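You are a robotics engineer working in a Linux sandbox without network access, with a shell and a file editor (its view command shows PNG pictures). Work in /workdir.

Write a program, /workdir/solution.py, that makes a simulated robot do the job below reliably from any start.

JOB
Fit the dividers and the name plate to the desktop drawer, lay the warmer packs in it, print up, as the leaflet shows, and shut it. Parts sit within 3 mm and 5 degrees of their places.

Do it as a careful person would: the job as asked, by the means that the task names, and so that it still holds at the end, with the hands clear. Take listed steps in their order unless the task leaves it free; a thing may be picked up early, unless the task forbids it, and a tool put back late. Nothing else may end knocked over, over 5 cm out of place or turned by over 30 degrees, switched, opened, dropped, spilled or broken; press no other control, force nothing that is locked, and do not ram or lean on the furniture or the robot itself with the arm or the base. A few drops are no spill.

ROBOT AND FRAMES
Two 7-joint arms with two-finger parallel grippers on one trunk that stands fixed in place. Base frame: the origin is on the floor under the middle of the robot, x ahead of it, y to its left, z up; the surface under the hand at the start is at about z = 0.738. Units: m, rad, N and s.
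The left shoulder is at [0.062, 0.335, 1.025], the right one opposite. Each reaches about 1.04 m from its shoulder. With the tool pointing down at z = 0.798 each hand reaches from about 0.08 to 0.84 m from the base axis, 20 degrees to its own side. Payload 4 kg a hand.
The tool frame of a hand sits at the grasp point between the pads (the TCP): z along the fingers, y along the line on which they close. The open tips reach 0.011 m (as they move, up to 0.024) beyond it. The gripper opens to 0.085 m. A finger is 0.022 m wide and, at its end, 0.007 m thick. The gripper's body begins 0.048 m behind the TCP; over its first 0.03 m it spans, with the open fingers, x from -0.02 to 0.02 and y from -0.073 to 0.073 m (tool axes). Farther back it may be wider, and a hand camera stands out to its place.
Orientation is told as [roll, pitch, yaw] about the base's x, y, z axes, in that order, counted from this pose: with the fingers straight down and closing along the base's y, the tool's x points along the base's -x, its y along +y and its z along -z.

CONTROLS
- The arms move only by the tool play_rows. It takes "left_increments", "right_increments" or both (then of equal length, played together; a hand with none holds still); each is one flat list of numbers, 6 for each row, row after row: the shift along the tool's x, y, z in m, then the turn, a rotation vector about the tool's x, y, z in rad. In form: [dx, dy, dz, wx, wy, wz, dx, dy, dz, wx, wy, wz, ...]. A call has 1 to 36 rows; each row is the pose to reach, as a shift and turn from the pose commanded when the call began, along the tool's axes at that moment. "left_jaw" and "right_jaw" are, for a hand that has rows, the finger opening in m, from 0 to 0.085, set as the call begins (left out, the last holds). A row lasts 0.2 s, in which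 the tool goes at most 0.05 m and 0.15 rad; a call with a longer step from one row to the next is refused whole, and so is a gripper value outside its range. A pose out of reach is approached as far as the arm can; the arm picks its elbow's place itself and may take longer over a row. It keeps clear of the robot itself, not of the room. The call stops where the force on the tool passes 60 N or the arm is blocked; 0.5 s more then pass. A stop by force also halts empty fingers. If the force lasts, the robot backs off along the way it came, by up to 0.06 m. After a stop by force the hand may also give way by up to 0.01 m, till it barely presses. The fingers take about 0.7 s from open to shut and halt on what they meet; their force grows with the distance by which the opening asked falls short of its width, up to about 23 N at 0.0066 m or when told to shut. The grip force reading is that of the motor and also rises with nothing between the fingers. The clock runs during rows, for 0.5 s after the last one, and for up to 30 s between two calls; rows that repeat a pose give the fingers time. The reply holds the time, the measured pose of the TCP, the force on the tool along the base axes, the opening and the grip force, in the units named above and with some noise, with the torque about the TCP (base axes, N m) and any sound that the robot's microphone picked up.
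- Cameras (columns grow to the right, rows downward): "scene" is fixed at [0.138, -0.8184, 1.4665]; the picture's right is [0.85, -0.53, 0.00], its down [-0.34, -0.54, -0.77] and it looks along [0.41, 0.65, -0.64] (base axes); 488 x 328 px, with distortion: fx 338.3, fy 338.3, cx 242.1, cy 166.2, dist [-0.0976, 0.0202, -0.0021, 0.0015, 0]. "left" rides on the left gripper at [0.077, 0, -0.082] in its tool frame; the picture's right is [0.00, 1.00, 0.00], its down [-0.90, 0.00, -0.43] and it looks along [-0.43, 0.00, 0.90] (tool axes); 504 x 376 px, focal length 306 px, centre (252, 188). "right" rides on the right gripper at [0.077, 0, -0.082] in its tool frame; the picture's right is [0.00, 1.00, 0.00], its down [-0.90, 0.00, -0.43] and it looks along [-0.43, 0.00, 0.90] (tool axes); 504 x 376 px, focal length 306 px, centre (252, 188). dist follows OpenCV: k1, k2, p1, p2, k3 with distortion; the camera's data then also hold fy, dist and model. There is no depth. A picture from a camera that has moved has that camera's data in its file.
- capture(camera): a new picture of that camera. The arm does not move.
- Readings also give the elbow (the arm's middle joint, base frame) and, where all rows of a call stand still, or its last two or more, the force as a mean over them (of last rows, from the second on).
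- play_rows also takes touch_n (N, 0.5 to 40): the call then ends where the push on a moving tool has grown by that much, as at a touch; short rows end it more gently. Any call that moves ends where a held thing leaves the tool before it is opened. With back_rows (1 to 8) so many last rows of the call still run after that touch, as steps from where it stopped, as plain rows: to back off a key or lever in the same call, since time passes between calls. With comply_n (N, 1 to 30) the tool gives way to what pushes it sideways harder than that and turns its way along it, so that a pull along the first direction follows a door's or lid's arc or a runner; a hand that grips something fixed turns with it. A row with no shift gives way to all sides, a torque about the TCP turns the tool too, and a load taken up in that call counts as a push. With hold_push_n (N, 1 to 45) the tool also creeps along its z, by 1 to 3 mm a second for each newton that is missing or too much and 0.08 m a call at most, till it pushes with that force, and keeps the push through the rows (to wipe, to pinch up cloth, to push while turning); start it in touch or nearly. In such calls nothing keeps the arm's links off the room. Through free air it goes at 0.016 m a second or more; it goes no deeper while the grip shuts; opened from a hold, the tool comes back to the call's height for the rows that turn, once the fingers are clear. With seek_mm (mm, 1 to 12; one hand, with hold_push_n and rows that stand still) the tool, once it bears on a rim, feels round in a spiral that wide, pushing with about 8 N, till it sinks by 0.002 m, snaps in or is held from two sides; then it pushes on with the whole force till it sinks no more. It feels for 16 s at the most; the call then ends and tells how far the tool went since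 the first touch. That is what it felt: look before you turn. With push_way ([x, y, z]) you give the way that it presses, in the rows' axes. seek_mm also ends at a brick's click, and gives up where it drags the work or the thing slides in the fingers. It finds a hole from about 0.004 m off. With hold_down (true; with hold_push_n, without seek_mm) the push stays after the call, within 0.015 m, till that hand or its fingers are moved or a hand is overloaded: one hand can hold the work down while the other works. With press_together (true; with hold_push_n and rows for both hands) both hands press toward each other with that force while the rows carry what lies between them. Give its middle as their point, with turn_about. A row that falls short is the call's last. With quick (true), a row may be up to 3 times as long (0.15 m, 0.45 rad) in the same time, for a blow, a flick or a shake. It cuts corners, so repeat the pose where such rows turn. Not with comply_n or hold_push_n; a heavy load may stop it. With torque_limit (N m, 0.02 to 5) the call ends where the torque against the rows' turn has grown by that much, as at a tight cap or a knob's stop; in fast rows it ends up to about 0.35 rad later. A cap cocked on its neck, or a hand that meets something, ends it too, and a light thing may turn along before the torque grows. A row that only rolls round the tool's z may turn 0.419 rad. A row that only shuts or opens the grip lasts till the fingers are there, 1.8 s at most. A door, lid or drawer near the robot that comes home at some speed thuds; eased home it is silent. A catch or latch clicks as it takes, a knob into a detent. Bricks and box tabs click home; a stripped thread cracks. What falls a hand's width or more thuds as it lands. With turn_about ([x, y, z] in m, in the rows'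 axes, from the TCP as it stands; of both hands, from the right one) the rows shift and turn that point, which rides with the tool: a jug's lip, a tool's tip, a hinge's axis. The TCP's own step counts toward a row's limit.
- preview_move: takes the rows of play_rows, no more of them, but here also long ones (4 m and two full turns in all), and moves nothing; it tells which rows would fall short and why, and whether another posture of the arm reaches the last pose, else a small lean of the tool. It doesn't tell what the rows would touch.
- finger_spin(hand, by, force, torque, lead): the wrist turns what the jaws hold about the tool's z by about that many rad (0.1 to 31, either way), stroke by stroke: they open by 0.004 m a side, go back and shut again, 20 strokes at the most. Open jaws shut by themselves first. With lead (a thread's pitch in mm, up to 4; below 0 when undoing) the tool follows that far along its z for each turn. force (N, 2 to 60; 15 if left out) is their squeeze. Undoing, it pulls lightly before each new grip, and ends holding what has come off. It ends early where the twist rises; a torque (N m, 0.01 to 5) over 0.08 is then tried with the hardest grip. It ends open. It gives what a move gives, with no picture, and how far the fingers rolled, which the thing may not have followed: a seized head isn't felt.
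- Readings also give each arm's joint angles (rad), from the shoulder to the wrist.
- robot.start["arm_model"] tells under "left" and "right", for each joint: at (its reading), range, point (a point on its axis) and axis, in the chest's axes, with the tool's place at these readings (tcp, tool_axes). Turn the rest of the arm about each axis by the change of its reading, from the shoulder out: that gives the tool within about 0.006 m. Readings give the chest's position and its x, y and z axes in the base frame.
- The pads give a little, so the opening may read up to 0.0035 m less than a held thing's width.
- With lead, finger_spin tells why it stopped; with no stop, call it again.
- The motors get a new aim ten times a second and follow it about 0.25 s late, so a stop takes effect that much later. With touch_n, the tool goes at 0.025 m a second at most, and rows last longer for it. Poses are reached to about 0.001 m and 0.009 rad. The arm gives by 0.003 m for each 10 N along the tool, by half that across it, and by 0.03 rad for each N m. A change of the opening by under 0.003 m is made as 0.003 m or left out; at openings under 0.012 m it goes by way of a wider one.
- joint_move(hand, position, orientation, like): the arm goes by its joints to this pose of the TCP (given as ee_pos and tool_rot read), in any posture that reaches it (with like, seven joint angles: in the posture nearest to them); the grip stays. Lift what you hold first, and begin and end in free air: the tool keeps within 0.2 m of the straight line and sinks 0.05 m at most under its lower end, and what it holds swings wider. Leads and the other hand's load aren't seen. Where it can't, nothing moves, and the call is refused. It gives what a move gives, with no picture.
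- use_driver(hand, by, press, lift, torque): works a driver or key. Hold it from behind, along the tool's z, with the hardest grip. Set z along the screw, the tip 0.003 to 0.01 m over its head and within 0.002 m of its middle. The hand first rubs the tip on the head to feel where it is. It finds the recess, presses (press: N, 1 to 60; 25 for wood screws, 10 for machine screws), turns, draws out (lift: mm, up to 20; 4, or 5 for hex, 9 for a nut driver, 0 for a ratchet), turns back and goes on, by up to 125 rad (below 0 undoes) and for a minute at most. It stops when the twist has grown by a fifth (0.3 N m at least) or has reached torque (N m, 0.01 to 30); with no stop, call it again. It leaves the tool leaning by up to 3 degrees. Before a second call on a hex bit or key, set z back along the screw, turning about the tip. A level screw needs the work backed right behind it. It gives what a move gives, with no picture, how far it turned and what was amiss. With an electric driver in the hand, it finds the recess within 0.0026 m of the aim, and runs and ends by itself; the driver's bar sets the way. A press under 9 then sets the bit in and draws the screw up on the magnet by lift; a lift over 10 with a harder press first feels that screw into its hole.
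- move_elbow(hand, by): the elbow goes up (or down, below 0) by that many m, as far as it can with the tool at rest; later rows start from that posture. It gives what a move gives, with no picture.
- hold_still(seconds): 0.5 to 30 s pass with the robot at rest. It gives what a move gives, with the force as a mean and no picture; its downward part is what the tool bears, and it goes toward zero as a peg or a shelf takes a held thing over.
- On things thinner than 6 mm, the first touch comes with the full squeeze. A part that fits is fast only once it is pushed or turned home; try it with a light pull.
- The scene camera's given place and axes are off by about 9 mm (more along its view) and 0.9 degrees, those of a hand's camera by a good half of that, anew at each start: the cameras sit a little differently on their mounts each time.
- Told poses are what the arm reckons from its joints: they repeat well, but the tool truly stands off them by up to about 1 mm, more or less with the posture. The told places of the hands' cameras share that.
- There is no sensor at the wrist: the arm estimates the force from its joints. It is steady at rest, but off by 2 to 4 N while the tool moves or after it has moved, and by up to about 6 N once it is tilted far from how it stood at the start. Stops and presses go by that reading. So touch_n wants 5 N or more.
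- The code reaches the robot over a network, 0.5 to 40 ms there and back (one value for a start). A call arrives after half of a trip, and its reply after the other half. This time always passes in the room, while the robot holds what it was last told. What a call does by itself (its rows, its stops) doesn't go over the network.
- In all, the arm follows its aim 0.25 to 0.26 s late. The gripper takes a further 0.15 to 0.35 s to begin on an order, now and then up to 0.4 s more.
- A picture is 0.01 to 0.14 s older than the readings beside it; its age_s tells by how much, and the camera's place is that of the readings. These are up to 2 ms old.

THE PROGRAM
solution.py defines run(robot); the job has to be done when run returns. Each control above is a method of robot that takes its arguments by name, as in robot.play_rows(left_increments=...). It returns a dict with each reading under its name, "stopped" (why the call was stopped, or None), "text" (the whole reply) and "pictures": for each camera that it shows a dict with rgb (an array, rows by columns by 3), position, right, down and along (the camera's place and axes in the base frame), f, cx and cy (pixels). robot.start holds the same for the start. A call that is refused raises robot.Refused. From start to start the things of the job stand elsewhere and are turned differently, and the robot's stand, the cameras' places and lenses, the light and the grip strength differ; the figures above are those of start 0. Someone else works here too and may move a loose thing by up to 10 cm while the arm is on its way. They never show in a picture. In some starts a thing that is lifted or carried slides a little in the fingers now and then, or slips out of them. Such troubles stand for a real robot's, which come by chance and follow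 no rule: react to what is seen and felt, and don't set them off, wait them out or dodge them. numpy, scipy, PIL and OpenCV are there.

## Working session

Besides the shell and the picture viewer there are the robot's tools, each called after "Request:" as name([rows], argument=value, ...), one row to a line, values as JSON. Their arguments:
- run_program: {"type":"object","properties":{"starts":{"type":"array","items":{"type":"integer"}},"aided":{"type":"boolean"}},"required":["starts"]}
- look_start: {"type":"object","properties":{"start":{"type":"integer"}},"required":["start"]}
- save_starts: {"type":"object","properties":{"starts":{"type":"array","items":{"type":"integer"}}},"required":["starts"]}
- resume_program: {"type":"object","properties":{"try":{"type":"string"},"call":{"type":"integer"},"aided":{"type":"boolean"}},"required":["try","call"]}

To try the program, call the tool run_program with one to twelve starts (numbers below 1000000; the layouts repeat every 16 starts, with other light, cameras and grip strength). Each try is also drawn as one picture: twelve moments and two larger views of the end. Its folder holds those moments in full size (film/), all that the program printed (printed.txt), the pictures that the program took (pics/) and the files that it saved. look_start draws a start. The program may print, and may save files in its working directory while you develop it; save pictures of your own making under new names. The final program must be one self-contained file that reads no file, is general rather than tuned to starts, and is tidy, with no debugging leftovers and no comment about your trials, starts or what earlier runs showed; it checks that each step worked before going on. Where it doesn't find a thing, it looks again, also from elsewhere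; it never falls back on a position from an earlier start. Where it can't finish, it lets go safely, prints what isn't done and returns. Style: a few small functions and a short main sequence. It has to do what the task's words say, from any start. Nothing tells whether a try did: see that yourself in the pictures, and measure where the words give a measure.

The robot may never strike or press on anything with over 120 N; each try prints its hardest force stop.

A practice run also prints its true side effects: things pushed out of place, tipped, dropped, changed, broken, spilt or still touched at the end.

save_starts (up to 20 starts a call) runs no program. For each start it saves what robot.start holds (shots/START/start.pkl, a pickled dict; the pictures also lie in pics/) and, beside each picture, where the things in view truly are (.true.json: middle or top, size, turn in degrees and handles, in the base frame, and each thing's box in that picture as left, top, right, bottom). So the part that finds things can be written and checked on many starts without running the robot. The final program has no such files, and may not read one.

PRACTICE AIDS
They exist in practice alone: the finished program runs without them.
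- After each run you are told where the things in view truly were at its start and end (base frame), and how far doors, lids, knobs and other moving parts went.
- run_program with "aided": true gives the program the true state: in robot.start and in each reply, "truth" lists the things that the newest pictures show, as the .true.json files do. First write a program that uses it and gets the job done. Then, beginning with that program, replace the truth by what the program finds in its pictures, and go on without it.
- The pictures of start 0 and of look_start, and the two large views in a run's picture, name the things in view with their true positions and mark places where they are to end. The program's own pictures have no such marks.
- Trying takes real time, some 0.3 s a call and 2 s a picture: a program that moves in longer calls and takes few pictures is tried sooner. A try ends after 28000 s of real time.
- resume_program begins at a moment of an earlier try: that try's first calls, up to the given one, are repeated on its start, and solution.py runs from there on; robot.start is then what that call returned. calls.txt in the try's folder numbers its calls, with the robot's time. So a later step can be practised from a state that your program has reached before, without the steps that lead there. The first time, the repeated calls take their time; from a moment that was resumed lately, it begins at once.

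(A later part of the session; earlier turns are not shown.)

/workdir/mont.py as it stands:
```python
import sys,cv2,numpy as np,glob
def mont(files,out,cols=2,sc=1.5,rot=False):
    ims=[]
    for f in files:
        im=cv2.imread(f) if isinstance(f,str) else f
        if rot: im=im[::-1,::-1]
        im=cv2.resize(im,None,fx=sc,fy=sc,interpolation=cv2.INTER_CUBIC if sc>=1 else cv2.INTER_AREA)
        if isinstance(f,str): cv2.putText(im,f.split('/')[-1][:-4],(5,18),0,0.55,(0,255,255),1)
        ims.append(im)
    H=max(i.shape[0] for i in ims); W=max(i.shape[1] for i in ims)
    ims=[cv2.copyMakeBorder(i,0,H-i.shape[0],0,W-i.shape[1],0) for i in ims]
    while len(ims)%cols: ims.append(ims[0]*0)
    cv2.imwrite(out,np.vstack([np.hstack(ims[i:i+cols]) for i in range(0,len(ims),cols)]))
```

```bash
cd /workdir && cat src/c_arm.py src/d_job.py
```

```text
# ---------------------------------------------------------------- moving

DOWN = turn(y=PI)                               # the tool with its fingers down, at yaw 0
CAMERA_TILT = 0.4425
CAMERA = shift(0.077, 0, -0.082) @ turn(y=-CAMERA_TILT) @ turn(z=PI / 2)
WIDE = 0.085
WRIST, ARM_LENGTH = 0.31, 0.722                 # from the TCP to the wrist; the most asked from shoulder to wrist


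def yaw_and_lean(tool):
    """Splits a tool's orientation into a turn about the vertical (0 to 2 pi) and a lean."""
    axis = np.cross([0, 0, -1], tool[:3, 2])
    size = np.linalg.norm(axis)
    lean = axis / (size + 1e-12) * np.arctan2(size, -tool[2, 2])
    return heading(turn(*-lean) @ tool @ DOWN) % (2 * PI), lean


def path(start, end, speed, spin=None):
    """Rows from start to end that ease in and out. The yaw never passes 0, near which the wrist's range ends."""
    (yaw, lean), (last_yaw, last_lean) = yaw_and_lean(start), yaw_and_lean(end)
    spin = last_yaw - yaw if spin is None else spin
    way = end[:3, 3] - start[:3, 3]
    rows = max(np.linalg.norm(way) / (0.2 * speed), (abs(spin) + np.linalg.norm(last_lean - lean)) / 0.14)
    count = int(np.ceil(rows)) + (2 if rows > 0.3 else 0)
    steps = np.minimum(np.minimum(np.arange(count), np.arange(count)[::-1]) + 1, 3) if count else np.ones(1)
    return [shift(*(start[:3, 3] + s * way)) @ turn(*(lean + s * (last_lean - lean))) @ turn(z=yaw + s * spin) @ DOWN
            for s in np.cumsum(steps) / steps.sum()]


class Arm:
    """One arm with its camera. It keeps the pose last commanded (aim), from which rows are counted."""

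    def __init__(self, robot, side, readings):
        self.robot, self.side, self.readings = robot, side, readings
        self.sign = 1 if side == "left" else -1
        self.mount = np.eye(4)
        self.aim = self.pose
        self.taken_from = None
        model = robot.start["arm_model"][side]
        self.shoulder = np.add(robot.start["chest position"], model["point"][1])
        self.wrist_sign = np.sign(np.dot(model["axis"][6], model["tool_axes"][2]))

    def read(self, name, side=None):
        return np.array(self.readings[f"{side or self.side}_{name}"], float)

    def pose_of(self, side):
        roll, pitch, yaw = self.read("tool_rot", side)
        return shift(*self.read("ee_pos", side)) @ turn(z=yaw) @ turn(y=pitch) @ turn(x=roll) @ DOWN

    @property
    def pose(self):
        return self.pose_of(self.side)

    def reaches(self, tool, spare=0.0):
        return 0.28 < np.linalg.norm(apply(tool, [0, 0, -WRIST]) - self.shoulder) < ARM_LENGTH - spare

    def leant(self, tool, point, angle):
        """The tool pose, tipped about the point so that the wrist comes nearer to the shoulder."""
        axis = np.cross(np.subtract(point, self.shoulder), [0, 0, 1])
        return shift(*point) @ turn(*(angle * axis / np.linalg.norm(axis))) @ np.linalg.inv(shift(*point)) @ tool

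    def play(self, poses, jaw=None, **options):
        """Plays the poses as rows. Tells whether all of them were played."""
        for first in range(0, len(poses), 36):
            chunk = poses[first:first + 36]
            order = {f"{self.side}_increments": [float(v) for p in chunk for v in to_six(between(self.aim, p))]}
            if jaw is not None:
                order[f"{self.side}_jaw"] = float(np.clip(jaw, 0, WIDE))
            reply = self.robot.play_rows(**order, **options)
            self.readings.update(reply)
            if reply["stopped"] or "out of reach" in reply["text"]:
                self.aim = self.pose
                if "left the tool" in reply["text"]:
                    self.taken_from = None
                    raise Trouble("it slipped out of the fingers")
                return False
            self.aim = chunk[-1]
        return True

    def slide(self, target, speed=0.05, **options):
        """A straight move that may touch something."""
        return self.play(path(self.aim, target, speed), **options)

    def move(self, target, speed=0.22, jaw=None):
        """A straight move through free air, checked against the measured pose."""
        for _ in range(4):
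            self.play(path(self.aim, target, speed) + [target], jaw)
            miss = to_six(between(target, self.pose))
            if np.linalg.norm(miss[:3]) < 0.0015 and np.linalg.norm(miss[3:]) < 0.013:
                self.aim = self.aim @ from_six(0.3 * to_six(between(self.aim, self.pose)))
                return
            self.aim = self.pose
            if self.readings["stopped"]:
                break
        raise Trouble(f"the {self.side} hand does not get to {np.round(target[:3, 3], 3)}")

    def approach(self, target):
        """A slow move between things, which is to touch none of them."""
        if not self.slide(target, 0.025, touch_n=8):
            raise Trouble(f"the {self.side} fingers meet something")

    def rise(self, z, **options):
        if self.aim[2, 3] < z - 0.002:
            self.move(at_height(self.aim, z), **options)

    def travel(self, target, clear, **options):
        """Goes to the target without coming lower on the way across than the height clear."""
        self.rise(clear)
        self.move(at_height(target, max(clear, target[2, 3])), **options)
        if target[2, 3] < clear:
            self.move(target, **options)

    def grip(self, opening):
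        """Sets the fingers, waits for them and gives their opening."""
        self.play([self.aim] * 3, opening)
        return float(self.read("opening"))

    def release(self, opening):
        self.taken_from = None
        return self.grip(opening)

    def unwind(self):
        """Turns the hand till its camera is on the far side, which is the middle of the wrist's range."""
        spin = PI - yaw_and_lean(self.aim)[0]
        spin = min((spin, spin - 2 * PI, spin + 2 * PI),
                   key=lambda s: abs(self.read("joint angles")[6] - self.wrist_sign * s))
        self.play(path(self.aim, shift(*self.aim[:3, 3]) @ turn(z=PI) @ DOWN, 0.2, spin))

    def viewpoint(self, point, distance, yaw=PI, slant=0.0):
        """The tool pose whose camera looks at the point, slanted toward yaw; leant over if out of reach."""
        facing = turn(z=yaw) @ turn(y=-slant) @ DOWN @ turn(z=PI / 2) @ shift(z=-distance) @ np.linalg.inv(CAMERA)
        for lean in sorted(span(0.88, 0.04), key=abs):
            tool = self.leant(shift(*point) @ facing, point, lean)
            if self.reaches(tool, 0.01):
                break
        return tool

    def look(self):
        picture = self.robot.capture(camera=self.side)["pictures"][self.side]
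        hands = [Thing("hand", hand_shape(float(self.read("opening", side))), self.pose_of(side))
                 for side in ("left", "right")]
        return View(picture, self, hands)


# ---------------------------------------------------------------- the drawer

class Bench:
    """The two arms, and what is known of the things before them."""

    def __init__(self, robot):
        readings = dict(robot.start)
        self.left, self.right = Arm(robot, "left", readings), Arm(robot, "right", readings)
        self.drawer, self.case = Thing("drawer", DRAWER, None), Thing("case", CASE, None)
        self.tray = Thing("tray", TRAY, None)
        self.waiting, self.packs, self.fitted = [], [], []
        self.loose = None

    def height(self, z):
        """The height in the base frame of a level in the drawer's frame."""
        return self.drawer.pose[2, 3] + z

    @property
    def opening(self):
        return np.clip(between(self.drawer.pose, self.case.pose)[0, 3] - CASE_X + TRAVEL, 0, TRAVEL)

    def contents(self):
        """The case and all that has been put in the drawer, where they now are."""
        return [self.case] + [Thing(t.name, t.shape, self.drawer.pose @ t.pose) for t in self.fitted]

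    def other(self, arm):
        return self.right if arm is self.left else self.left

    def obstacles(self):
        return [self.drawer, Thing("table", TABLE, self.drawer.pose)] + self.contents() + self.waiting + self.packs

    def view_drawer(self, arm, point, distance, yaw=PI, slant=0.0):
        arm.travel(arm.viewpoint(apply(self.drawer.pose, point), distance, heading(self.drawer.pose) + yaw, slant),
                   self.height(0.11))
        return arm.look()


def park(arm):
    rest = shift(0.45, 0.44 * arm.sign, arm.shoulder[2]) @ turn(z=PI) @ DOWN
    if not np.allclose(arm.aim, rest, atol=0.02):
        arm.rise(arm.shoulder[2] - 0.08)
        arm.move(rest)


def find_drawer(bench):
    arm, drawer, case = bench.right, bench.drawer, bench.case
    for x, y in ((0.55, 0.03), (0.5, -0.1), (0.5, 0.2), (0.62, 0.0)):
        drawer.pose = shift(x, y, 0.756)
        arm.move(arm.viewpoint(drawer.pose[:3, 3], 0.45))
        view = arm.look()
        case.pose = drawer.pose @ shift(CASE_X - 0.04)
        share = search(drawer, [view], (0.12, 0.2, 0.01, 0, 0, 0.5), ON_TABLE, [case])
        note("drawer", share, drawer.pose)
        if share > 0.55:
            case.pose = drawer.pose @ shift(CASE_X - 0.07)
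            search(case, [view], (0.08, 0, 0, 0, 0, 0), ALONG_X)
            return view
    raise Trouble("the drawer is not to be seen")


def calibrate_on_drawer(bench, arm, views):
    """Looks at the drawer from several sides, which tells both its place and the camera's on the hand."""
    near = 0.05 * arm.sign
    for farther in (0.0, 0.04):
        views = views + [bench.view_drawer(arm, (-0.015, y, 0.02), distance + farther, yaw, slant)
                         for y, distance, yaw, slant in ((0, 0.31, PI, -0.4), (0, 0.28, PI, 0.35),
                                                         (near - 0.09, 0.25, 1.5 * PI, CAMERA_TILT),
                                                         (near + 0.09, 0.25, 0.5 * PI, CAMERA_TILT))]
        slid = between(bench.drawer.pose, bench.case.pose)
        share = calibrate(arm, bench.drawer, views, [bench.case])
        bench.case.pose = bench.drawer.pose @ slid
        fit(bench.case, views, ALONG_X, [bench.drawer])
        note("calibrated", arm.side, share, arm.mount, bench.drawer.pose, bench.opening)
        if share > 0.6:
            return
    raise Trouble(f"the {arm.side} camera's views of the drawer do not agree")


def measure_drawer(bench, views, others=()):
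    """Brings the drawer's pose up to date: it slides at a light touch."""
    kept, slid = (Thing("drawer", bench.drawer.shape, bench.drawer.pose) for _ in range(2))
    others = bench.contents() + list(others)
    shares = fit(kept, views, SLIDING, others), search(slid, views, (0.015, 0.002, 0, 0, 0, 0), SLIDING, others) - 0.05
    note("measure drawer", views[0].arm.side, np.array(shares), between(bench.drawer.pose, kept.pose), between(bench.drawer.pose, slid.pose))
    if max(shares) > 0.5:
        bench.drawer.pose = (kept, slid)[np.argmax(shares)].pose


def look_over(bench, arm, others=()):
    """Measures the drawer and its case from above."""
    arm.rise(bench.height(0.11))
    arm.grip(WIDE)
    view = bench.view_drawer(arm, (FRONT_X + bench.opening / 2, 0, 0.03), 0.3, slant=-0.1)
    measure_drawer(bench, [view], others)
    bench.case.pose = bench.drawer.pose @ shift(between(bench.drawer.pose, bench.case.pose)[0, 3])
    fit(bench.case, [view], ALONG_X, [bench.drawer])
    note("opening", bench.opening)


def slide_drawer(bench, opening):
    """Takes the drawer by its handle and eases it to one of its stops, so that the catch cannot snatch it."""
    def handle(way, back=0.0):
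        return (bench.drawer.pose @ shift(HANDLE_X + way, 0, HANDLE_Z) @ turn(y=-0.5) @ turn(z=arm.sign * PI / 2) @ DOWN
                @ shift(z=0.008 - back - tip_reach(HANDLE_BAR)))

    way = bench.opening - opening
    if abs(way) < 0.0018:
        return
    arm = bench.left if apply(bench.drawer.pose, (-0.3, 0, 0))[1] < 0 else bench.right
    park(bench.other(arm))
    arm.travel(handle(0, 0.03), bench.height(0.11), jaw=0.016)
    arm.approach(handle(0))
    if abs(arm.grip(0) - HANDLE_BAR) > 0.004:
        raise Trouble("the handle is not in the fingers")
    if abs(way) > 0.025:
        arm.slide(handle(way - np.sign(way) * 0.025), 0.025, touch_n=40)
    for beyond in np.arange(-0.001, 0.014, 0.0015):
        arm.slide(handle(way + np.sign(way) * beyond), 0.008)
        moved, force = np.array([arm.pose[:3, 3] - handle(0)[:3, 3], arm.read("ft_force")]) @ bench.drawer.pose[:3, 0]
        note("slide", moved, way, force)
        if -np.sign(way) * force > (6 if abs(moved) > abs(way) - 0.0015 else 42) or abs(moved) > abs(way) + 0.004:
            break
    arm.slide(handle(moved), 0.008)
    arm.grip(0.016)
    arm.slide(handle(moved, 0.03), 0.03)
    bench.drawer.pose = bench.drawer.pose @ shift(moved)
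    look_over(bench, arm)
    park(arm)
    if abs(bench.opening - opening) > 0.0018:
        raise Trouble("the drawer does not go all the way")
```

```bash
cd /workdir && cat src/e_parts.py src/f_packs.py src/z_main.py
```

```text
# ---------------------------------------------------------------- taking things

Grasp = collections.namedtuple("Grasp", "cost hold pick seat opening")

# Where the fingertips may go, in a thing's frame; the fingers close along its y.
GRIPS = {LONG: [(0, 0, -0.003)], SHORT: [(0.021, 0, -0.003), (-0.021, 0, -0.003)], PLATE: [(0, 0, 0.0125)],
         PACK: [(x, 0, -0.004) for x in span(0.02, 0.01)]}


def twist(arm, tool):
    """How far the wrist is from the middle of its range."""
    way = tool[:3, 3] - arm.shoulder
    return abs(wrap(yaw_and_lean(tool)[0] - PI - np.arctan2(way[1], way[0])))


def plan_grasp(arm, thing, seats, obstacles):
    """Chooses how to hold a thing so that the arm reaches both it and one of the seats, leaning as little as can be.

    The grasp tells the tool's pose in the thing's frame (hold) and its pose for picking. None if there is no room.
    """
    width, grasps = 2 * thing.shape.half[1], []
    for point, flip, pitch in itertools.product(GRIPS[thing.shape], (0, PI), span(0.6, 0.05)):
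        hold = (shift(*point) @ shift(z=0.011 * abs(np.sin(pitch))) @ turn(y=pitch) @ turn(z=flip) @ DOWN
                @ shift(z=-tip_reach(width)))
        for lean in np.arange(0, 0.3, 0.04):
            pick = arm.leant(thing.pose @ hold, apply(thing.pose, point), lean)
            if arm.reaches(pick) and arm.reaches(shift(z=0.08) @ pick):
                cost = abs(pitch) + 4 * lean + 20 * abs(point[0]) + between(hold, np.eye(4))[0, 3]
                grasps += [Grasp(cost + max(1.2, twist(arm, pick), twist(arm, seat @ hold)) - 10 * gap, hold, pick, seat, width + gap)
                           for seat in seats if arm.reaches(seat @ hold) and arm.reaches(shift(z=0.08) @ seat @ hold)
                           for gap in (0.014, 0.008, 0.003)]
                break
    return next((grasp for grasp in sorted(grasps, key=lambda grasp: grasp.cost)
                 if not inside(apply(grasp.pick, hand_points(grasp.opening)), obstacles)), None)


def apart(a, b, shape):
    """How far the ends of a shape are from each other in two poses."""
    ends = shape.half * [[1, 0, 0], [-1, 0, 0]]
    return np.linalg.norm(apply(a, ends) - apply(b, ends), axis=1).max()


class NoRoom(Trouble):
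    """The fingers cannot get at a thing."""


def take(bench, arm, thing, seats, locate):
    """Comes down on the thing, measuring it anew on the way, then grips and lifts it. Gives the grasp."""
    low = False
    for _ in range(8):
        grasp, before = plan_grasp(arm, thing, seats, bench.obstacles()), thing.pose
        if grasp is None:
            raise NoRoom(f"the fingers cannot get at the {thing.name}")
        depth = thing.shape.half[2] - GRIPS[thing.shape][0][2]
        hover = grasp.pick @ shift(z=-depth - (0.012 if low else 0.052))
        arm.travel(hover, 0 if low else bench.height(0.1), jaw=grasp.opening if low else grasp.opening + 0.01)
        locate(bench, arm, thing)
        note("located", thing.name, between(before, thing.pose), yaw_and_lean(grasp.pick)[1].round(2), grasp.opening)
        steady = apart(before, thing.pose, thing.shape) < (0.004 if low else 0.015)
        if steady and low:
            break
        low = steady
    else:
        raise Trouble(f"the views of the {thing.name} do not agree")
    pick, width = thing.pose @ between(before, grasp.pick), 2 * thing.shape.half[1]
    arm.move(pick @ shift(z=-depth - 0.006), 0.05)
    arm.approach(pick)
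    opening = arm.grip(width - 0.007)
    note("grip", opening, arm.read("grasp_force"), arm.read("ft_force"))
    if not max(width - 0.004, 0.0012) < opening < width + 0.003:
        raise Trouble(f"the {thing.name} is not in the fingers")
    arm.taken_from = pick
    arm.slide(shift(z=0.025) @ pick)
    return grasp


def both_ways(bench, seat):
    return [bench.drawer.pose @ seat.pose @ turn(z=swap) for swap in (0, PI)]


# ---------------------------------------------------------------- dividers and name plate

def find_parts(bench):
    arm, tray = bench.left, Thing("tray", FULL_TRAY, None)
    for x, y in ((0.08, 0.35), (0.0, 0.45), (0.2, 0.4)):
        tray.pose = bench.drawer.pose @ shift(x, y, TABLE_Z)
        view = bench.view_drawer(arm, (x - 0.02, y, 0), 0.48)
        share = search(tray, [view], (0.2, 0.15, 0, 0, 0, 0.5), ON_TABLE)
        note("tray", share, tray.pose)
        if share > 0.6:
            bench.tray.pose = at_height(tray.pose, bench.height(TABLE_Z))
            bench.waiting = [Thing(stand.name, stand.shape, bench.tray.pose @ stand.pose) for stand in STANDS]
            return
    raise Trouble("the divider tray is not to be seen")


def locate_in_stand(bench, arm, part, along=0.0):
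    share = search(part, [arm.look()], (along, 0.006, 0, 0, 0, 0.03), (along,) + IN_STAND[1:], bench.waiting + [bench.tray])
    note("part", share)
    part.pose = level(part.pose)
    if share < 0.6:
        raise Trouble(f"the {part.name} is not in its stand")


def watch(bench, arm, seat):
    """Sets the arm's camera where it sees the seat from the front and from its own side."""
    distance, yaw = (0.3, 0.6) if seat.shape is PLATE else (0.39, 1.05)
    point = apply(bench.drawer.pose @ seat.pose, (0, 0, 0.03))
    arm.travel(arm.viewpoint(point, distance, heading(bench.drawer.pose) - arm.sign * yaw, 0.85), bench.height(0.2), jaw=WIDE)


class Watcher:
    """The camera of an arm at rest, with its place made to agree with the drawer's pose as the other arm sees it."""

    def __init__(self, bench, arm, part):
        self.first, seen = arm.look(), Thing("drawer", bench.drawer.shape, bench.drawer.pose)
        share = fit(seen, [self.first], (0.002, 0.002, 0.002, 0.003, 0.003, 0.004), bench.contents() + [part])
        note("side", share, between(bench.drawer.pose, seen.pose))
        self.correction = bench.drawer.pose @ np.linalg.inv(seen.pose)
        self.first.told = self.correction @ self.first.told

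    def look(self):
        view = self.first.arm.look()
        view.told = self.correction @ view.told
        return view


def insert(bench, arm, part, seat, hold):
    """Lowers the held part into its guides. If an end catches, which tilts the part, it lifts it and aims anew."""
    entry, checked, released = (0.021, 0.0165, 0.0165) if part.shape is PLATE else (0.034, 0.02, -0.001)
    along, clear_of_front = 0.0, 0.005 * (part.shape is PLATE)
    for across in (0, 0, 0.0012, -0.0012, 0.002, -0.002):
        arm.move(bench.drawer.pose @ shift(-clear_of_front, 0, entry + 0.028) @ seat @ hold, 0.08)
        part.pose = p0 = arm.pose @ np.linalg.inv(hold)
        own = arm.look()
        measure_drawer(bench, [own], [part])
        things, watcher = [bench.drawer] + bench.contents(), Watcher(bench, bench.other(arm), part)
        share = search(part, [own, watcher.first], (0.01, 0, 0.01, 0, 0.15, 0), IN_HAND, things)
        note("in hand", share, between(p0, part.pose))
        hold, goal = between(part.pose, arm.pose), bench.drawer.pose @ seat
        free = all(arm.slide(goal @ shift(along, across, z) @ hold, 0.02, touch_n=10) for z in (entry + 0.004, checked))
        part.pose = meant = goal @ shift(along, across, checked)
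        share = search(part, [watcher.look()], (0, 0, 0.012, 0, 0.2, 0), (0.0005, 0.0005, 0.005, 0, 0.05, 0), things)
        slip = to_six(between(meant, part.pose))
        note("entered", share, between(meant, part.pose), between(meant, arm.pose @ np.linalg.inv(hold)), arm.read("ft_force"))
        if free and slip[2] + abs(slip[4]) * part.shape.half[0] < 0.001 + 0.3 * (entry - checked):
            arm.slide(shift(z=released - checked) @ at_height(arm.pose, arm.aim[2, 3]), 0.015, touch_n=10)
            note("down", between(goal, arm.pose @ np.linalg.inv(hold)), arm.read("ft_force"))
            return watcher
        note("RETRY insert")
        hold, along = between(part.pose, arm.pose), along + 0.0008 * np.sign(slip[4])
        arm.slide(shift(z=0.02) @ arm.aim)
    raise Trouble(f"the {part.name} does not go into its guides")


def fit_part(bench, seat):
    """Takes the next part from its stand with one hand and seats it, while the other hand's camera watches."""
    slide_drawer(bench, TRAVEL)
    arm, part = bench.left, bench.loose or bench.waiting.pop(0)
    bench.loose = part
    arm.travel(arm.viewpoint(part.pose[:3, 3], 0.15 + 1.4 * part.shape.half[0], heading(bench.tray.pose) + PI, 0.1),
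               bench.height(0.13), jaw=WIDE)
    watch(bench, bench.other(arm), seat)
    locate_in_stand(bench, arm, part, 0.012)
    grasp = take(bench, arm, part, both_ways(bench, seat), locate_in_stand)
    arm.travel(shift(z=0.07) @ grasp.seat @ grasp.hold, (grasp.seat @ grasp.hold)[2, 3] + 0.08, speed=0.12)
    place = between(bench.drawer.pose, grasp.seat)
    watcher = insert(bench, arm, part, place, grasp.hold)
    arm.release(0.015)
    arm.slide(shift(z=0.05) @ arm.aim)
    views = [arm.look(), watcher.look()]
    measure_drawer(bench, views, [Thing(part.name, part.shape, bench.drawer.pose @ place)])
    part.pose = bench.drawer.pose @ place
    share = search(part, views, (0, 0.006, 0.02, 0, 0.1, 0), ANY_WAY, [bench.drawer] + bench.contents())
    note("SEATED", part.name, share, between(bench.drawer.pose @ place, part.pose))
    if share < 0.5 or apart(bench.drawer.pose @ place, part.pose, part.shape) > 0.003:
        raise Trouble(f"the {part.name} does not sit in its place")
    bench.loose = None
    bench.fitted.append(seat)


def press_home(bench, arm, x, y, z):
    """Presses down on a point of the drawer's frame with shut fingers. Gives how much too high they stay."""
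    tool = bench.drawer.pose @ shift(x, y, z + tip_reach(0)) @ turn(z=PI) @ DOWN
    arm.travel(shift(z=0.025) @ tool, bench.height(0.09), jaw=0)
    for push in (8, 25):
        arm.slide(shift(z=-0.0004 * push) @ tool, 0.012, touch_n=push)
        high = arm.pose[2, 3] - tool[2, 3]
        note("press", high, arm.read("ft_force"))
        if high < 0.002:
            break
    arm.slide(shift(z=0.03) @ tool)
    return high


def press_dividers(bench):
    """Fingers that brush a divider can draw it up, so all are pressed down where they cross."""
    for y in GUIDES_Y[::-1]:
        arm = bench.left if apply(bench.drawer.pose, (0, y, 0))[1] > -0.1 else bench.right
        park(bench.other(arm))
        if press_home(bench, arm, 0, y, 0.032) > 0.003:
            raise Trouble("a divider does not go down")


# ---------------------------------------------------------------- packs

def gap(a, b):
    return np.linalg.norm(a.pose[:2, 3] - b.pose[:2, 3])


def seek_pack(bench, name):
    """Looks round for a loose pack of this kind; first for the one that was last handled, if it is not laid yet."""
    arm = bench.right
    spots = [(0.07, -0.33), (0.1, -0.5), (0.05, -0.15), (0.2, -0.3), (-0.08, -0.35), (0.0, 0.05)]
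    if bench.loose:
        x, y = between(bench.drawer.pose, arm.pose)[:2, 3]
        spots = [(x, y), (x + 0.03, y - 0.12)] + spots
    near, seen = Thing("hand", None, arm.pose if bench.loose else shift(2, -0.3)), []
    for x, y in spots:
        view = bench.view_drawer(arm, (x, y, 0), 0.42)
        laid = [thing for thing in bench.contents() if thing.shape is PACK]
        seen += [pack for pack in find_packs(view, bench.height(0.012)) if all(gap(pack, known) > 0.02 for known in laid + seen)]
        wanted = [pack for pack in seen if pack.name == name]
        note("packs", name, len(wanted), len(seen))
        if wanted:
            bench.loose = min(wanted, key=lambda pack: gap(pack, near))
            bench.packs = [pack for pack in seen if pack is not bench.loose]
            return bench.loose
    raise Trouble(f"no {name} is to be seen")


def locate_pack(bench, arm, pack):
    """Measures a pack from close by, and from beside that place if glare hides its print."""
    start, expected = arm.aim, pack.pose
    for aside in (0, 0.05, -0.05):
        if aside:
            arm.move(shift(z=0.05) @ start)
            arm.move(shift(z=0.05) @ start @ shift(y=aside))
        view, pack.pose = arm.look(), expected
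        share = search(pack, [view], (0.015, 0.015, 0.012, 0, 0, 0.15), LYING)
        note("pack share", share)
        if share > 0.7:
            read_print(pack, view)
            if pack.pose[2, 2] > np.cos(0.06):
                pack.pose = level(pack.pose)
            return
    raise Trouble(f"the {pack.name} is not where it was")


def lay_pack(bench, seat):
    slide_drawer(bench, TRAVEL)
    arm, pack = bench.right, seek_pack(bench, seat.name)
    grasp = take(bench, arm, pack, both_ways(bench, seat), locate_pack)
    place = between(bench.drawer.pose, grasp.seat)
    arm.travel(shift(z=0.062) @ grasp.seat @ grasp.hold, (grasp.seat @ grasp.hold)[2, 3] + 0.07, speed=0.15)
    view, pack.pose = arm.look(), arm.pose @ np.linalg.inv(grasp.hold)
    p0 = pack.pose
    share = search(pack, [view], (0.015, 0, 0.012, 0, 0.4, 0), IN_HAND)
    note("pack in hand", share, between(p0, pack.pose))
    if share < 0.7:
        raise Trouble(f"the {pack.name} is not to be seen in the fingers")
    tool = bench.drawer.pose @ place @ between(pack.pose, arm.pose)
    arm.move(shift(z=0.058) @ tool, 0.05)
    arm.slide(tool, 0.025, touch_n=8)
    note("pack down", between(tool, arm.pose), arm.read("ft_force"))
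    if arm.pose[2, 3] > tool[2, 3] + 0.012:
        raise Trouble(f"the {pack.name} does not go into its cell")
    note("open", arm.release(0.058), arm.read("ft_force"))
    arm.slide(shift(z=0.018) @ arm.aim, 0.03)
    arm.grip(0.052)
    arm.slide(shift(z=0.05) @ arm.aim, 0.08)
    pack.pose = bench.drawer.pose @ place
    locate_pack(bench, arm, pack)
    look_over(bench, arm, [pack])
    miss = between(bench.drawer.pose @ place, pack.pose)
    note("LAID", pack.name, miss)
    if np.linalg.norm(miss[:2, 3]) > 0.0025 or abs(miss[2, 3]) > 0.005 or abs(miss[0, 0]) < np.cos(0.07):
        raise Trouble(f"the {pack.name} does not lie in its place")
    bench.loose = None
    bench.fitted.append(seat)


# ---------------------------------------------------------------- the job

def get_ready(bench):
    bench.left.unwind()
    bench.right.unwind()
    park(bench.left)
    calibrate_on_drawer(bench, bench.right, [find_drawer(bench)])
    park(bench.right)
    calibrate_on_drawer(bench, bench.left, [])
    find_parts(bench)


def check_cells(bench):
    bench.drawer.shape, bench.fitted = DIVIDED_DRAWER, []
    park(bench.left)
    look_over(bench, bench.right)


def let_go(bench):
    """Puts back whatever a hand still holds, and lifts the hands clear."""
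    for arm in (bench.left, bench.right):
        with contextlib.suppress(Trouble):
            if arm.taken_from is not None:
                arm.slide(shift(z=0.02) @ arm.pose)
                arm.travel(shift(z=0.03) @ arm.taken_from, bench.height(0.12), speed=0.12)
                arm.slide(arm.taken_from, 0.02, touch_n=8)
        if bench.drawer.pose is not None and arm.pose[2, 3] < bench.height(0.12):
            arm.aim = arm.pose
            arm.release(max(arm.read("opening") + 0.003, 0.016))
            arm.slide(arm.pose @ shift(z=-0.03), 0.03, touch_n=25)
            arm.slide(at_height(arm.pose, max(arm.pose[2, 3], bench.height(0.12))), 0.1)


def persist(bench, step, *details):
    """Does a step; after a mishap it lets go and begins the step anew."""
    for tries_left in range(5, -1, -1):
        try:
            return step(bench, *details)
        except Trouble as trouble:
            note("RETRY", step.__name__, trouble)
            let_go(bench)
            if not tries_left or step is fit_part and tries_left < 5:
                raise


def run(robot):
    bench = Bench(robot)
    steps = ([("find the drawer and its parts", get_ready)]
             + [(f"fit the {seat.name}", fit_part, seat) for seat in DIVIDER_SEATS]
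             + [("measure the cells", check_cells)]
             + [(f"lay a {seat.name}", lay_pack, seat) for seat in PACK_SEATS]
             + [("press the dividers home", press_dividers), ("fit the name plate", fit_part, PLATE_SEAT),
                ("shut the drawer", slide_drawer, 0.0)])
    try:
        while steps:
            persist(bench, *steps[0][1:])
            steps.pop(0)
    except Trouble as trouble:
        print(f"Stopped: {trouble}. Not done: {', '.join(step[0] for step in steps)}.")
        if bench.loose:
            p = between(bench.drawer.pose, bench.left.pose if steps[0][1] is fit_part else bench.right.pose)[:3, 3] * [1, 1, 0]
            arm = bench.left if steps[0][1] is fit_part else bench.right
            park(bench.other(arm))
            for yaw, slant in ((PI, 0), (PI / 2, 0.5), (1.5 * PI, 0.5), (PI, -0.5)):
                bench.view_drawer(arm, p, 0.36, yaw, slant)
```

```bash
cd /workdir && cat src/dev.py src/dev2.py ed.py ev.py t4.py t34.py; ls runs | tr '\n' ' '; df -h . | tail -1
```

```text
# ---- development wrapper
import pickle as _pk, time as _tm, traceback as _tb, sys as _sys
class _Rec:
    def __init__(s, robot):
        s._r = robot; s.start = robot.start; s.Refused = robot.Refused; s.log = [('start', {}, dict(robot.start), '')]
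    def __getattr__(s, n):
        f = getattr(s._r, n)
        def call(**kw):
            r = f(**kw)
            s.log.append((n, kw, dict(r), '>'.join(x.name for x in _tb.extract_stack()[:-1] if x.filename == _sys._getframe().f_code.co_filename)))
            return r
        return call
_run = run
def run(robot):
    global _REC
    _REC = _Rec(robot)
    try: _run(_REC)
    finally: _pk.dump(_REC.log, open('log.pkl', 'wb'))
def note(*a):
    def f(x):
        if isinstance(x, np.ndarray) and x.shape == (4, 4): return '[' + ' '.join('%.1f' % v for v in to_six(x) * 1000) + ']'
        if isinstance(x, np.ndarray): return '(' + ' '.join('%.3g' % v for v in x.ravel()) + ')'
        return '%.4g' % x if isinstance(x, (float, np.floating)) else str(x)
    s = '%d ' % len(_REC.log) + ' '.join(f(x) for x in a)
    open('notes.txt', 'a').write(s + '\n')

_run2 = run
def run(robot):
    try: _run2(robot)
    except Exception as e: note('CRASH', repr(e), '>'.join(x.name for x in _tb.extract_tb(e.__traceback__)), _tb.extract_tb(e.__traceback__)[-1].lineno)

_FITS = []
_look = Arm.look
def _look2(self):
    v = _look(self); v.call = len(_REC.log) - 1
    return v
Arm.look = _look2
def _sh(t):
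    n = [k for k, v in globals().items() if v is t.shape and k.isupper()]
    return (t.name, n[0] if n else None, None if t.pose is None else t.pose.copy())
_depth = [0]
def _wrapfit(name):
    f = globals()[name]
    def g(thing, views, *a, **k):
        before = _sh(thing); _depth[0] += 1; t0 = _tm.process_time()
        try: share = f(thing, views, *a, **k)
        finally: _depth[0] -= 1
        if not _depth[0]:
            n = 2 if name == 'search' else 1
            _FITS.append(dict(at=len(_REC.log), kind=name, before=before, after=thing.pose.copy(), share=share, args=a[:n],
                              others=[_sh(t) for t in (a[n] if len(a) > n else k.get('others', ()))], secs=_tm.process_time() - t0,
                              views=[(v.call, v.told.copy(), v.arm.mount.copy()) for v in views], by=_sys._getframe(1).f_code.co_name))
        return share
    globals()[name] = g
_wrapfit('fit'); _wrapfit('search')
_run3 = run
def run(robot):
    try: _run3(robot)
    finally: _pk.dump(_FITS, open('fits.pkl', 'wb'))
def ed(name,*pairs):
    import glob
    p=glob.glob(f'/workdir/src/{name}*.py')[0]; s=open(p).read()
    for a,b in zip(pairs[::2],pairs[1::2]):
        assert s.count(a)==1,(s.count(a),a)
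        s=s.replace(a,b)
    open(p,'w').write(s)
from t4 import *
import os
def seats():
    return {'long divider':[(0,0,.016,90)],'short divider':[(0,y,.016,0) for y in GUIDES_Y],'name plate':[(-.1163,-.12,.027,90)],
     'foot warmer pack':[(.0485,y,.01,90) for y in (.1355,.045,-.045,-.1355)],'hand warmer pack':[(-.0485,y,.01,90) for y in (.1355,.045,-.045,-.1355)]}
def ev(r,verbose=False):
    log=pickle.load(open(f'runs/{r}/log.pkl','rb')); unit=None; res={}; out=[]
    for i,(n,kw,rp,st) in enumerate(log):
        tx=rp.get('text','')
        if rp.get('stopped') or 'out of reach' in tx or 'sound' in tx:
            ls=[l for l in tx.split('\n') if not re.match(r'(time|left_|right_|chest|stops so|left joints|right joints)',l)]
            out.append('   %d %s: %s'%(i,'>'.join(st.split('>')[-4:-1]),' '.join(ls)[:170]))
        T=rp.get('truth') or []
        if n!='capture': continue
        for t in T:
            if t['name']=='desktop drawer unit': unit=t
        d=[t for t in T if t['name']=='desktop drawer']
        if d and unit:
            d=d[0]; a=np.subtract(unit['centre'],d['handles'][0]); D=shift(*d['centre'])@turn(z=np.arctan2(a[1],a[0]))@shift(.0354,0,-.0111)
            for t in T:
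                for s in seats().get(t['name'],[]):
                    e=apply(np.linalg.inv(D),t['centre'])-s[:3]
                    if np.linalg.norm(e[:2])<0.02: res[t['name'],s]=(e*1000,(t['yaw']-np.degrees(heading(D))-s[3]+90)%180-90,t['tilt'],d['now'])
    worst=max(res.items(),key=lambda kv:np.linalg.norm(kv[1][0])) if res else None
    print(r,'calls',len(log),'placed',len(res),*(['worst',worst[0][0],worst[1][0].round(1),'yaw %.0f tilt %d open %.4f'%(max(abs(v[1]) for v in res.values()),max(v[2] for v in res.values()),max(v[3] for v in res.values()))] if res else []))
    if verbose:
        for k,v in res.items(): print(k,v)
    print(*out[:12],sep='\n',end='\n' if out else '')
    for l in open(f'runs/{r}/notes.txt'):
        if 'CRASH' in l or 'RETRY' in l: print('   ',l.strip()[:200])
    p=open(f'runs/{r}/printed.txt').read().strip()
    if p: print('    P:',p[:300])
if __name__=='__main__':
    pre=sys.argv[1] if len(sys.argv)>1 else sorted(os.listdir('runs'))[-1][:3]
    for r in sorted(os.listdir('runs'),key=lambda r:(r[:3],int(r.split('start')[-1]))):
        if r.startswith(pre): ev(r,len(sys.argv)>2)
from rep import *
import re,sys
def mounts(run,arms):
    for l in open(f'runs/{run}/notes.txt'):
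        m=re.search(r'calibrated (\w+) \S+ \[(.*?)\] \[(.*?)\]',l)
        if m: arms[m[1]].mount=from_six(np.array(m[2].split(),float)/1000); D=from_six(np.array(m[3].split(),float)/1000)
    return D
if __name__=='__main__':
  for r in ('012_start11','012_start9','012_start3'):
    log,arms,V=load(r); D=mounts(r,arms)
    T=[t for t in V[6].truth if 'pack' in t['name']]
    for v in V[6:]:
        t0=time.time(); P=find_packs(v,D[2,3]+0.009); s=''
        for p in P:
            t=min(T,key=lambda t:np.linalg.norm(t['centre']-p.pose[:3,3]))
            s+=' | %s %5.1f %5.1f %5.1f %4.0f'%('' if t['name']==p.name else 'BAD',*(p.pose[:3,3]-t['centre'])*1000,np.degrees(wrap(heading(p.pose)-np.radians(t['yaw']+90))))
        print(v.call,'%.1f'%(time.time()-t0),len(P),s)
def true_drawer(T,unit):
    d=[t for t in T if t['name']=='desktop drawer']
    if not d: return None
    d=d[0]; a=np.subtract(unit['centre'],d['handles'][0]); return shift(*d['centre'])@turn(z=np.arctan2(a[1],a[0]))@shift(.0354,0,-.0111)
def unit_of(V): return [t for v in V for t in v.truth if t['name']=='desktop drawer unit'][0]
class Run:
    def __init__(s,r):
        s.name=r; s.log,s.arms,V=load(r); s.V={v.call:v for v in V}; s.fits=pickle.load(open(f'runs/{r}/fits.pkl','rb'))
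    def thing(s,t): return Thing(t[0],globals()[t[1]],t[2].copy())
    def get(s,f):
        vs=[]
        for c,told,m in f['views']: v=s.V[c]; v.told=told; v.arm.mount=m; vs.append(v)
        return s.thing(f['before']),vs,[s.thing(t) for t in f['others']]
    def sel(s,by,lo=0,hi=9999): return [f for f in s.fits if f['by']==by and lo<=f['at']<=hi]
    def show(s,f,sc=1.5,crop=None,pose=None):
        t,vs,o=s.get(f); t.pose=f['after'] if pose is None else pose; out=[]
        for v in vs:
            im=draw(v,[t],sc,o)
            if crop:
                c=(v.project(t.pose[:3,3])*sc).astype(int); h,w=im.shape[:2]; x=int(np.clip(c[0]-crop[0]//2,0,w-crop[0])); y=int(np.clip(c[1]-crop[1]//2,0,h-crop[1]))
                im=im[y:y+crop[1],x:x+crop[0]].copy(); cv2.putText(im,f'{s.name[9:]} {v.call}',(5,36),0,0.55,(0,255,255),1)
            out.append(im)
        return out
from t31 import *
def lettering():
    sheet = np.zeros((48, 184), np.float32)
    for letter, left, right in zip("WARMERS", (4, 30, 55, 80, 111, 135, 161), (36, 55, 80, 111, 133, 160, 179)):
        glyph = cv2.putText(np.zeros((120, 140), np.uint8), letter, (10, 100), cv2.FONT_HERSHEY_TRIPLEX, 4, 255, 7)
        x, y, w, h = cv2.boundingRect(glyph)
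        sheet[12:36, left:right] -= cv2.resize(glyph[y:y + h, x:x + w], (right - left, 24), interpolation=cv2.INTER_AREA)
    return cv2.GaussianBlur(sheet, (0, 0), 2)
L=lettering()
def read_name(pose,view,reach=0.002):
    s=np.sign(between(pose,view.pose)[1,3])
    g=np.stack(np.meshgrid(-s*span(0.023+reach,0.00025),[s*0.0015],-span(0.006+reach,0.00025),indexing='ij'),-1)[:,0].swapaxes(0,1)
    face=np.ascontiguousarray(view.sample(view.project(apply(pose,g)))[:,:,1])
    m=cv2.matchTemplate(face,L,cv2.TM_CCOEFF_NORMED); return m.max(),np.array(np.unravel_index(m.argmax(),m.shape))-8.5,face
ims=[np.uint8(255+L.clip(-255,0))]
for r in '16 17 19 20 21 22 24 26'.split():
    R=Run('019_start'+r)
    fs=[f for f in R.fits if f['before'][0]=='name plate' and f['by'] in('insert','fit_part')]
    t,vs,o=R.get(fs[2]); a=read_name(t.pose,vs[1]); ims.append(np.uint8(a[2]))
    print(r,a[0],a[1],'flip',read_name(t.pose@turn(y=PI),vs[1])[0],'5mm',read_name(t.pose@shift(z=-0.005),vs[1])[0],'neg',read_name(t.pose,R.get(fs[1])[1][0])[0],read_name(t.pose,R.get(fs[0])[1][1])[0])
log,arms,V=load('018_start15'); mounts('018_start15',arms)
for v in V[-2:]:
    t=[t for t in v.truth if t['name']=='name plate'][0]; p=shift(*t['centre'])@turn(z=np.radians(t['yaw']))@turn(x=PI/2); print(read_name(p,v)[0],read_name(p@turn(y=PI),v)[0])
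for r in ('020_start1','020_start7','020_start2'):
  R=Run(r); mounts(r,R.arms)
  for v in R.V.values():
    for t in v.truth:
        if t['name']=='name plate' and v.arm.side=='left':
            p=shift(*t['centre'])@turn(z=np.radians(t['yaw'])); e=between(p,v.pose)[:3,3]
            if abs(e[1])>0.3*np.linalg.norm(e) and (e[1]>0 or len(ims)<12): a=read_name(p,v,0.004); print(r,v.call,e,a[0]); ims.append(np.uint8(a[2].clip(0,255)))
mont([cv2.cvtColor(i,cv2.COLOR_GRAY2BGR) for i in ims],'my/b9.png',5,1.5)
002_start1 003_start7 005_start4 006_start7 007_start7 008_start0 008_start15 008_start8 008_start9 009_start7 010_start7 011_start11 011_start3 011_start9 012_start11 012_start3 012_start9 013_start7 014_start0 014_start1 014_start2 014_start3 014_start4 014_start5 014_start6 014_start8 015_start7 016_start7 017_start7 018_start10 018_start11 018_start12 018_start13 018_start14 018_start15 018_start4 018_start9 019_start16 019_start17 019_start18 019_start19 019_start20 019_start21 019_start22 019_start23 019_start24 019_start25 019_start26 019_start27 020_start0 020_start1 020_start2 020_start3 020_start5 020_start6 020_start7 020_start8 /dev/vda        252G  4.3G   77G   6% /
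```

```bash
cd /workdir && cat rep.py t31.py t32.py; ls runs/019_start16 runs/019_start16/film | head -40; cat ex8.py
```

```text
import pickle,glob,time,numpy as np,cv2,types
from mont import mont
np.set_printoptions(suppress=True,linewidth=200,precision=2)
for _f in sorted(glob.glob('/workdir/src/[a-z]_*.py')): exec(compile(open(_f).read(),_f,'exec'))
def load(run):
    log=pickle.load(open(glob.glob(f'/workdir/runs/{run}/log.pkl')[-1],'rb'))
    rob=types.SimpleNamespace(start=log[0][2]); rd=dict(rob.start)
    arms={s:Arm(rob,s,rd) for s in ('left','right')}; views=[]
    for i,(n,kw,r,st) in enumerate(log):
        if n=='capture' and kw['camera']!='scene':
            rob.capture=lambda camera:r
            v=arms[kw['camera']].look(); v.truth=r.get('truth'); v.call=i; v.stack=st; v.tool={s:a.pose for s,a in arms.items()}; views.append(v)
        elif n not in('capture','note'): rd.update(r)
    return log,arms,views
def draw(v,things,sc=2,others=()):
    im=cv2.resize(np.clip(v.rgb[:,:,::-1]*1.15,0,255).astype(np.uint8),None,fx=sc,fy=sc,interpolation=cv2.INTER_CUBIC)
    for t in things:
        o=[x for x in list(things)+list(others) if x is not t]
        for u in outline(v,t,o)[1]: im[int((u[1]+.5)*sc),int((u[0]+.5)*sc)]=(255,128,0)
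        p,f,n,w=match_edges(v,t,o,1.5); uv=v.project(apply(t.pose,p))
        for u,e,ww in zip(uv,np.linalg.norm(uv-f,axis=1),w): cv2.circle(im,(int((u[0]+.5)*sc),int((u[1]+.5)*sc)),1 if sc>1.5 else 0,(0,255,0) if e<1 and ww>0 else (0,0,255),-1)
    cv2.putText(im,f'{v.call} {v.arm.side}',(5,18),0,0.55,(0,255,255),1)
    return im
def six(p): return to_six(p)*1000
from t4 import *
import os
from multiprocessing import Pool
def err(t,vs,pose=None):
    pose=t.pose if pose is None else pose
    T=[x for v in vs for x in v.truth if x['name']==t.name]
    if not T: return np.full(3,np.nan)
    c=min((x['centre'] for x in T),key=lambda c:np.linalg.norm(c-pose[:3,3])); return -apply(np.linalg.inv(pose),c)*1000
def one(r):
    R=Run(r); out=[]
    for f in R.fits:
        t,vs,o=R.get(f)
        if f['by']=='locate_in_stand' and f['args'][0][0]>0:
            s=search(t,vs,(0,0.006,0,0,0,0.03),(0,)+IN_STAND[1:],o); align_ends(t,vs,0.012,o); k='stand'
        elif f['by']=='insert' and len(vs)==2:
            s=search(t,vs,(0,0,0.01,0,0.15,0),(0,)+IN_HAND[1:],o); align_ends(t,vs,0.01,o); s=fit(t,vs,IN_HAND,o,(1.5,)); k='hand'
        else: continue
        out.append((k,t.name,r,f['at'],err(t,vs,f['before'][2]),err(t,vs,f['after']),err(t,vs),s))
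    return out
if __name__=='__main__':
  A=sum(Pool(2).map(one,[r for r in sorted(os.listdir('runs')) if r[:3] in('019','020')]),[])
  for key in sorted({a[:2] for a in A}):
    B=[a for a in A if a[:2]==key]; print(key,len(B),*['\n  %s mean %s sd %s max %s'%(n,np.nanmean([b[i] for b in B],0),np.nanstd([b[i] for b in B],0),np.nanmax([abs(b[i]) for b in B],0)) for n,i in (('prior',4),('old',5),('new',6))])
    for b in B:
        if abs(b[6]).max()>2.2: print('    ',*b[2:])
from t31 import *
def one(r):
    R=Run(r); out=[]
    for i,f in enumerate(R.fits):
        if f['by']=='fit_part':
            t,vs,o=R.get(f); p0=t.pose; e=err(t,vs); res=[]
            neg=R.get([g for g in R.fits[:i] if g['by']=='insert'][-1])[1]
            for views,dz in ((vs[1:],0),(neg,0),(vs[1:],-0.005)):
                t.pose=p0@shift(z=dz); s=fit(t,views,(0.0005,0.0005,0.002,0.02,0.01,0.002),o,(2.5,1.5)); res+=[s,apart(p0@shift(z=dz),t.pose,t.shape)*1000]
            out.append((t.name,r,f['at'],abs(e).max(),np.array(res)))
    return out
A=sum(Pool(2).map(one,[r for r in sorted(os.listdir('runs')) if r[:3] in('019','020')]),[])
for key in sorted({a[0] for a in A}):
    B=[a for a in A if a[0]==key and a[3]<3]; M=np.array([b[4] for b in B]); print(key,len(B),M.min(0),np.median(M,0),M.max(0),sep='\n  ')
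for a in A:
    if a[0]=='name plate' or a[3]>3: print(*a)
runs/019_start16:
calls.txt
film
film.png
fits.pkl
log.pkl
notes.txt
pics
printed.txt
solution.py

runs/019_start16/film:
00_0s.png
01_23s.png
02_67s.png
03_95s.png
04_122s.png
05_179s.png
06_222s.png
07_311s.png
08_385s.png
09_478s.png
10_658s.png
11_724s.png
def run(robot):
    bench = Bench(robot); get_ready(bench); slide_drawer(bench, TRAVEL)
    rng = np.random.default_rng(int(abs(bench.drawer.pose[0,3])*1e6))
    def drop(arm, target, clear, speed, rise):
        if rise:
            arm.slide(at_height(arm.aim, arm.aim[2,3]+rng.uniform(0.3,1)*(clear-arm.aim[2,3]))); arm.release(arm.read("opening")+0.006)
        else:
            arm.rise(clear); rows = path(arm.aim, at_height(target, clear), speed); k = int(rng.uniform(0.25,0.95)*len(rows))
            arm.play(rows[:k-2]); 
            with contextlib.suppress(Trouble): arm.play(rows[k-2:k+2], arm.read("opening")+0.008)
        arm.taken_from = None
        p = between(bench.drawer.pose, arm.pose)[:3, 3] * [1, 1, 0]
        arm.rise(bench.height(0.14)); arm.grip(WIDE)
        for yaw, slant in ((PI, 0.1), (PI / 2, 0.45), (1.5 * PI, 0.45)):
            with contextlib.suppress(Trouble): bench.view_drawer(arm, p, 0.36, yaw, slant)
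        note("DROPPED", p)
    k = rng.integers(0, 6)
    for i, seat in enumerate(DIVIDER_SEATS):
        if i < k: fit_part(bench, seat); continue
        park(bench.right)
        arm, part = bench.left, bench.waiting.pop(0)
        grasp = take(bench, arm, part, both_ways(bench, seat), locate_in_stand)
        drop(arm, grasp.seat @ grasp.hold, (grasp.seat @ grasp.hold)[2, 3] + 0.08, 0.12, rng.random() < 0.4)
    if k >= 4:
        check_cells(bench)
        for seat in PACK_SEATS:
            bench.loose = None
            arm, pack = bench.right, seek_pack(bench, seat.name)
            grasp = take(bench, arm, pack, both_ways(bench, seat), locate_pack)
            drop(arm, grasp.seat @ grasp.hold, (grasp.seat @ grasp.hold)[2, 3] + 0.07, 0.15, False)
```

View /workdir/start0/pics/000_scene.png

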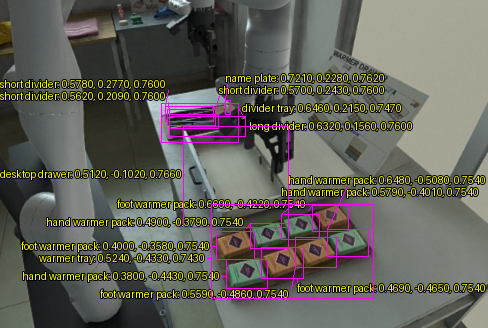

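```bash
cd /workdir && ls -t my | head -70 | tr '\n' ' '; ls my | grep -i leaf
```

```text
b9.png b8.png b7.png b6.png b5.png b4.png b3.png b2.png b1.png a.png cal.pkl b.png d.png c.png all_right1.png all_right0.png all_left1.png all_left0.png all_scene1.png all_scene0.png 
```

```bash
cd /workdir && grep -l -i leaf *.py | head; ls runs/002_start1/pics runs/003_start7/pics runs/005_start4/pics | head -80 | tr '\n' ' '
```

```text
solution.py
runs/002_start1/pics: 000_left.json 000_left.png 000_right.json 000_right.png 000_scene.json 000_scene.png  runs/003_start7/pics: 000_left.json 000_left.png 000_right.json 000_right.png 000_scene.json 000_scene.png 005_left.json 005_left.png 007_left.json 007_left.png 009_left.json 009_left.png 012_left.json 012_left.png 014_left.json 014_left.png 016_left.json 016_left.png 019_left.json 019_left.png 022_left.json 022_left.png 024_left.json 024_left.png 027_left.json 027_left.png 029_left.json 029_left.png 031_left.json 031_left.png 033_left.json 033_left.png 036_left.json 036_left.png 041_left.json 041_left.png 045_left.json 045_left.png 047_left.json 047_left.png  runs/005_start4/pics: 000_left.json 000_left.png 000_right.json 000_right.png 000_scene.json 000_scene.png 003_left.json 003_left.png 006_left.json 006_left.png 008_left.json 008_left.png 010_left.json 010_left.png 013_left.json 013_left.png 015_left.json 015_left.png 019_left.json 019_left.png 021_left.json 021_left.png 025_left.json 025_left.png 027_left.json 027_left.png 029_left.json 029_left.png 031_left.json 
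```

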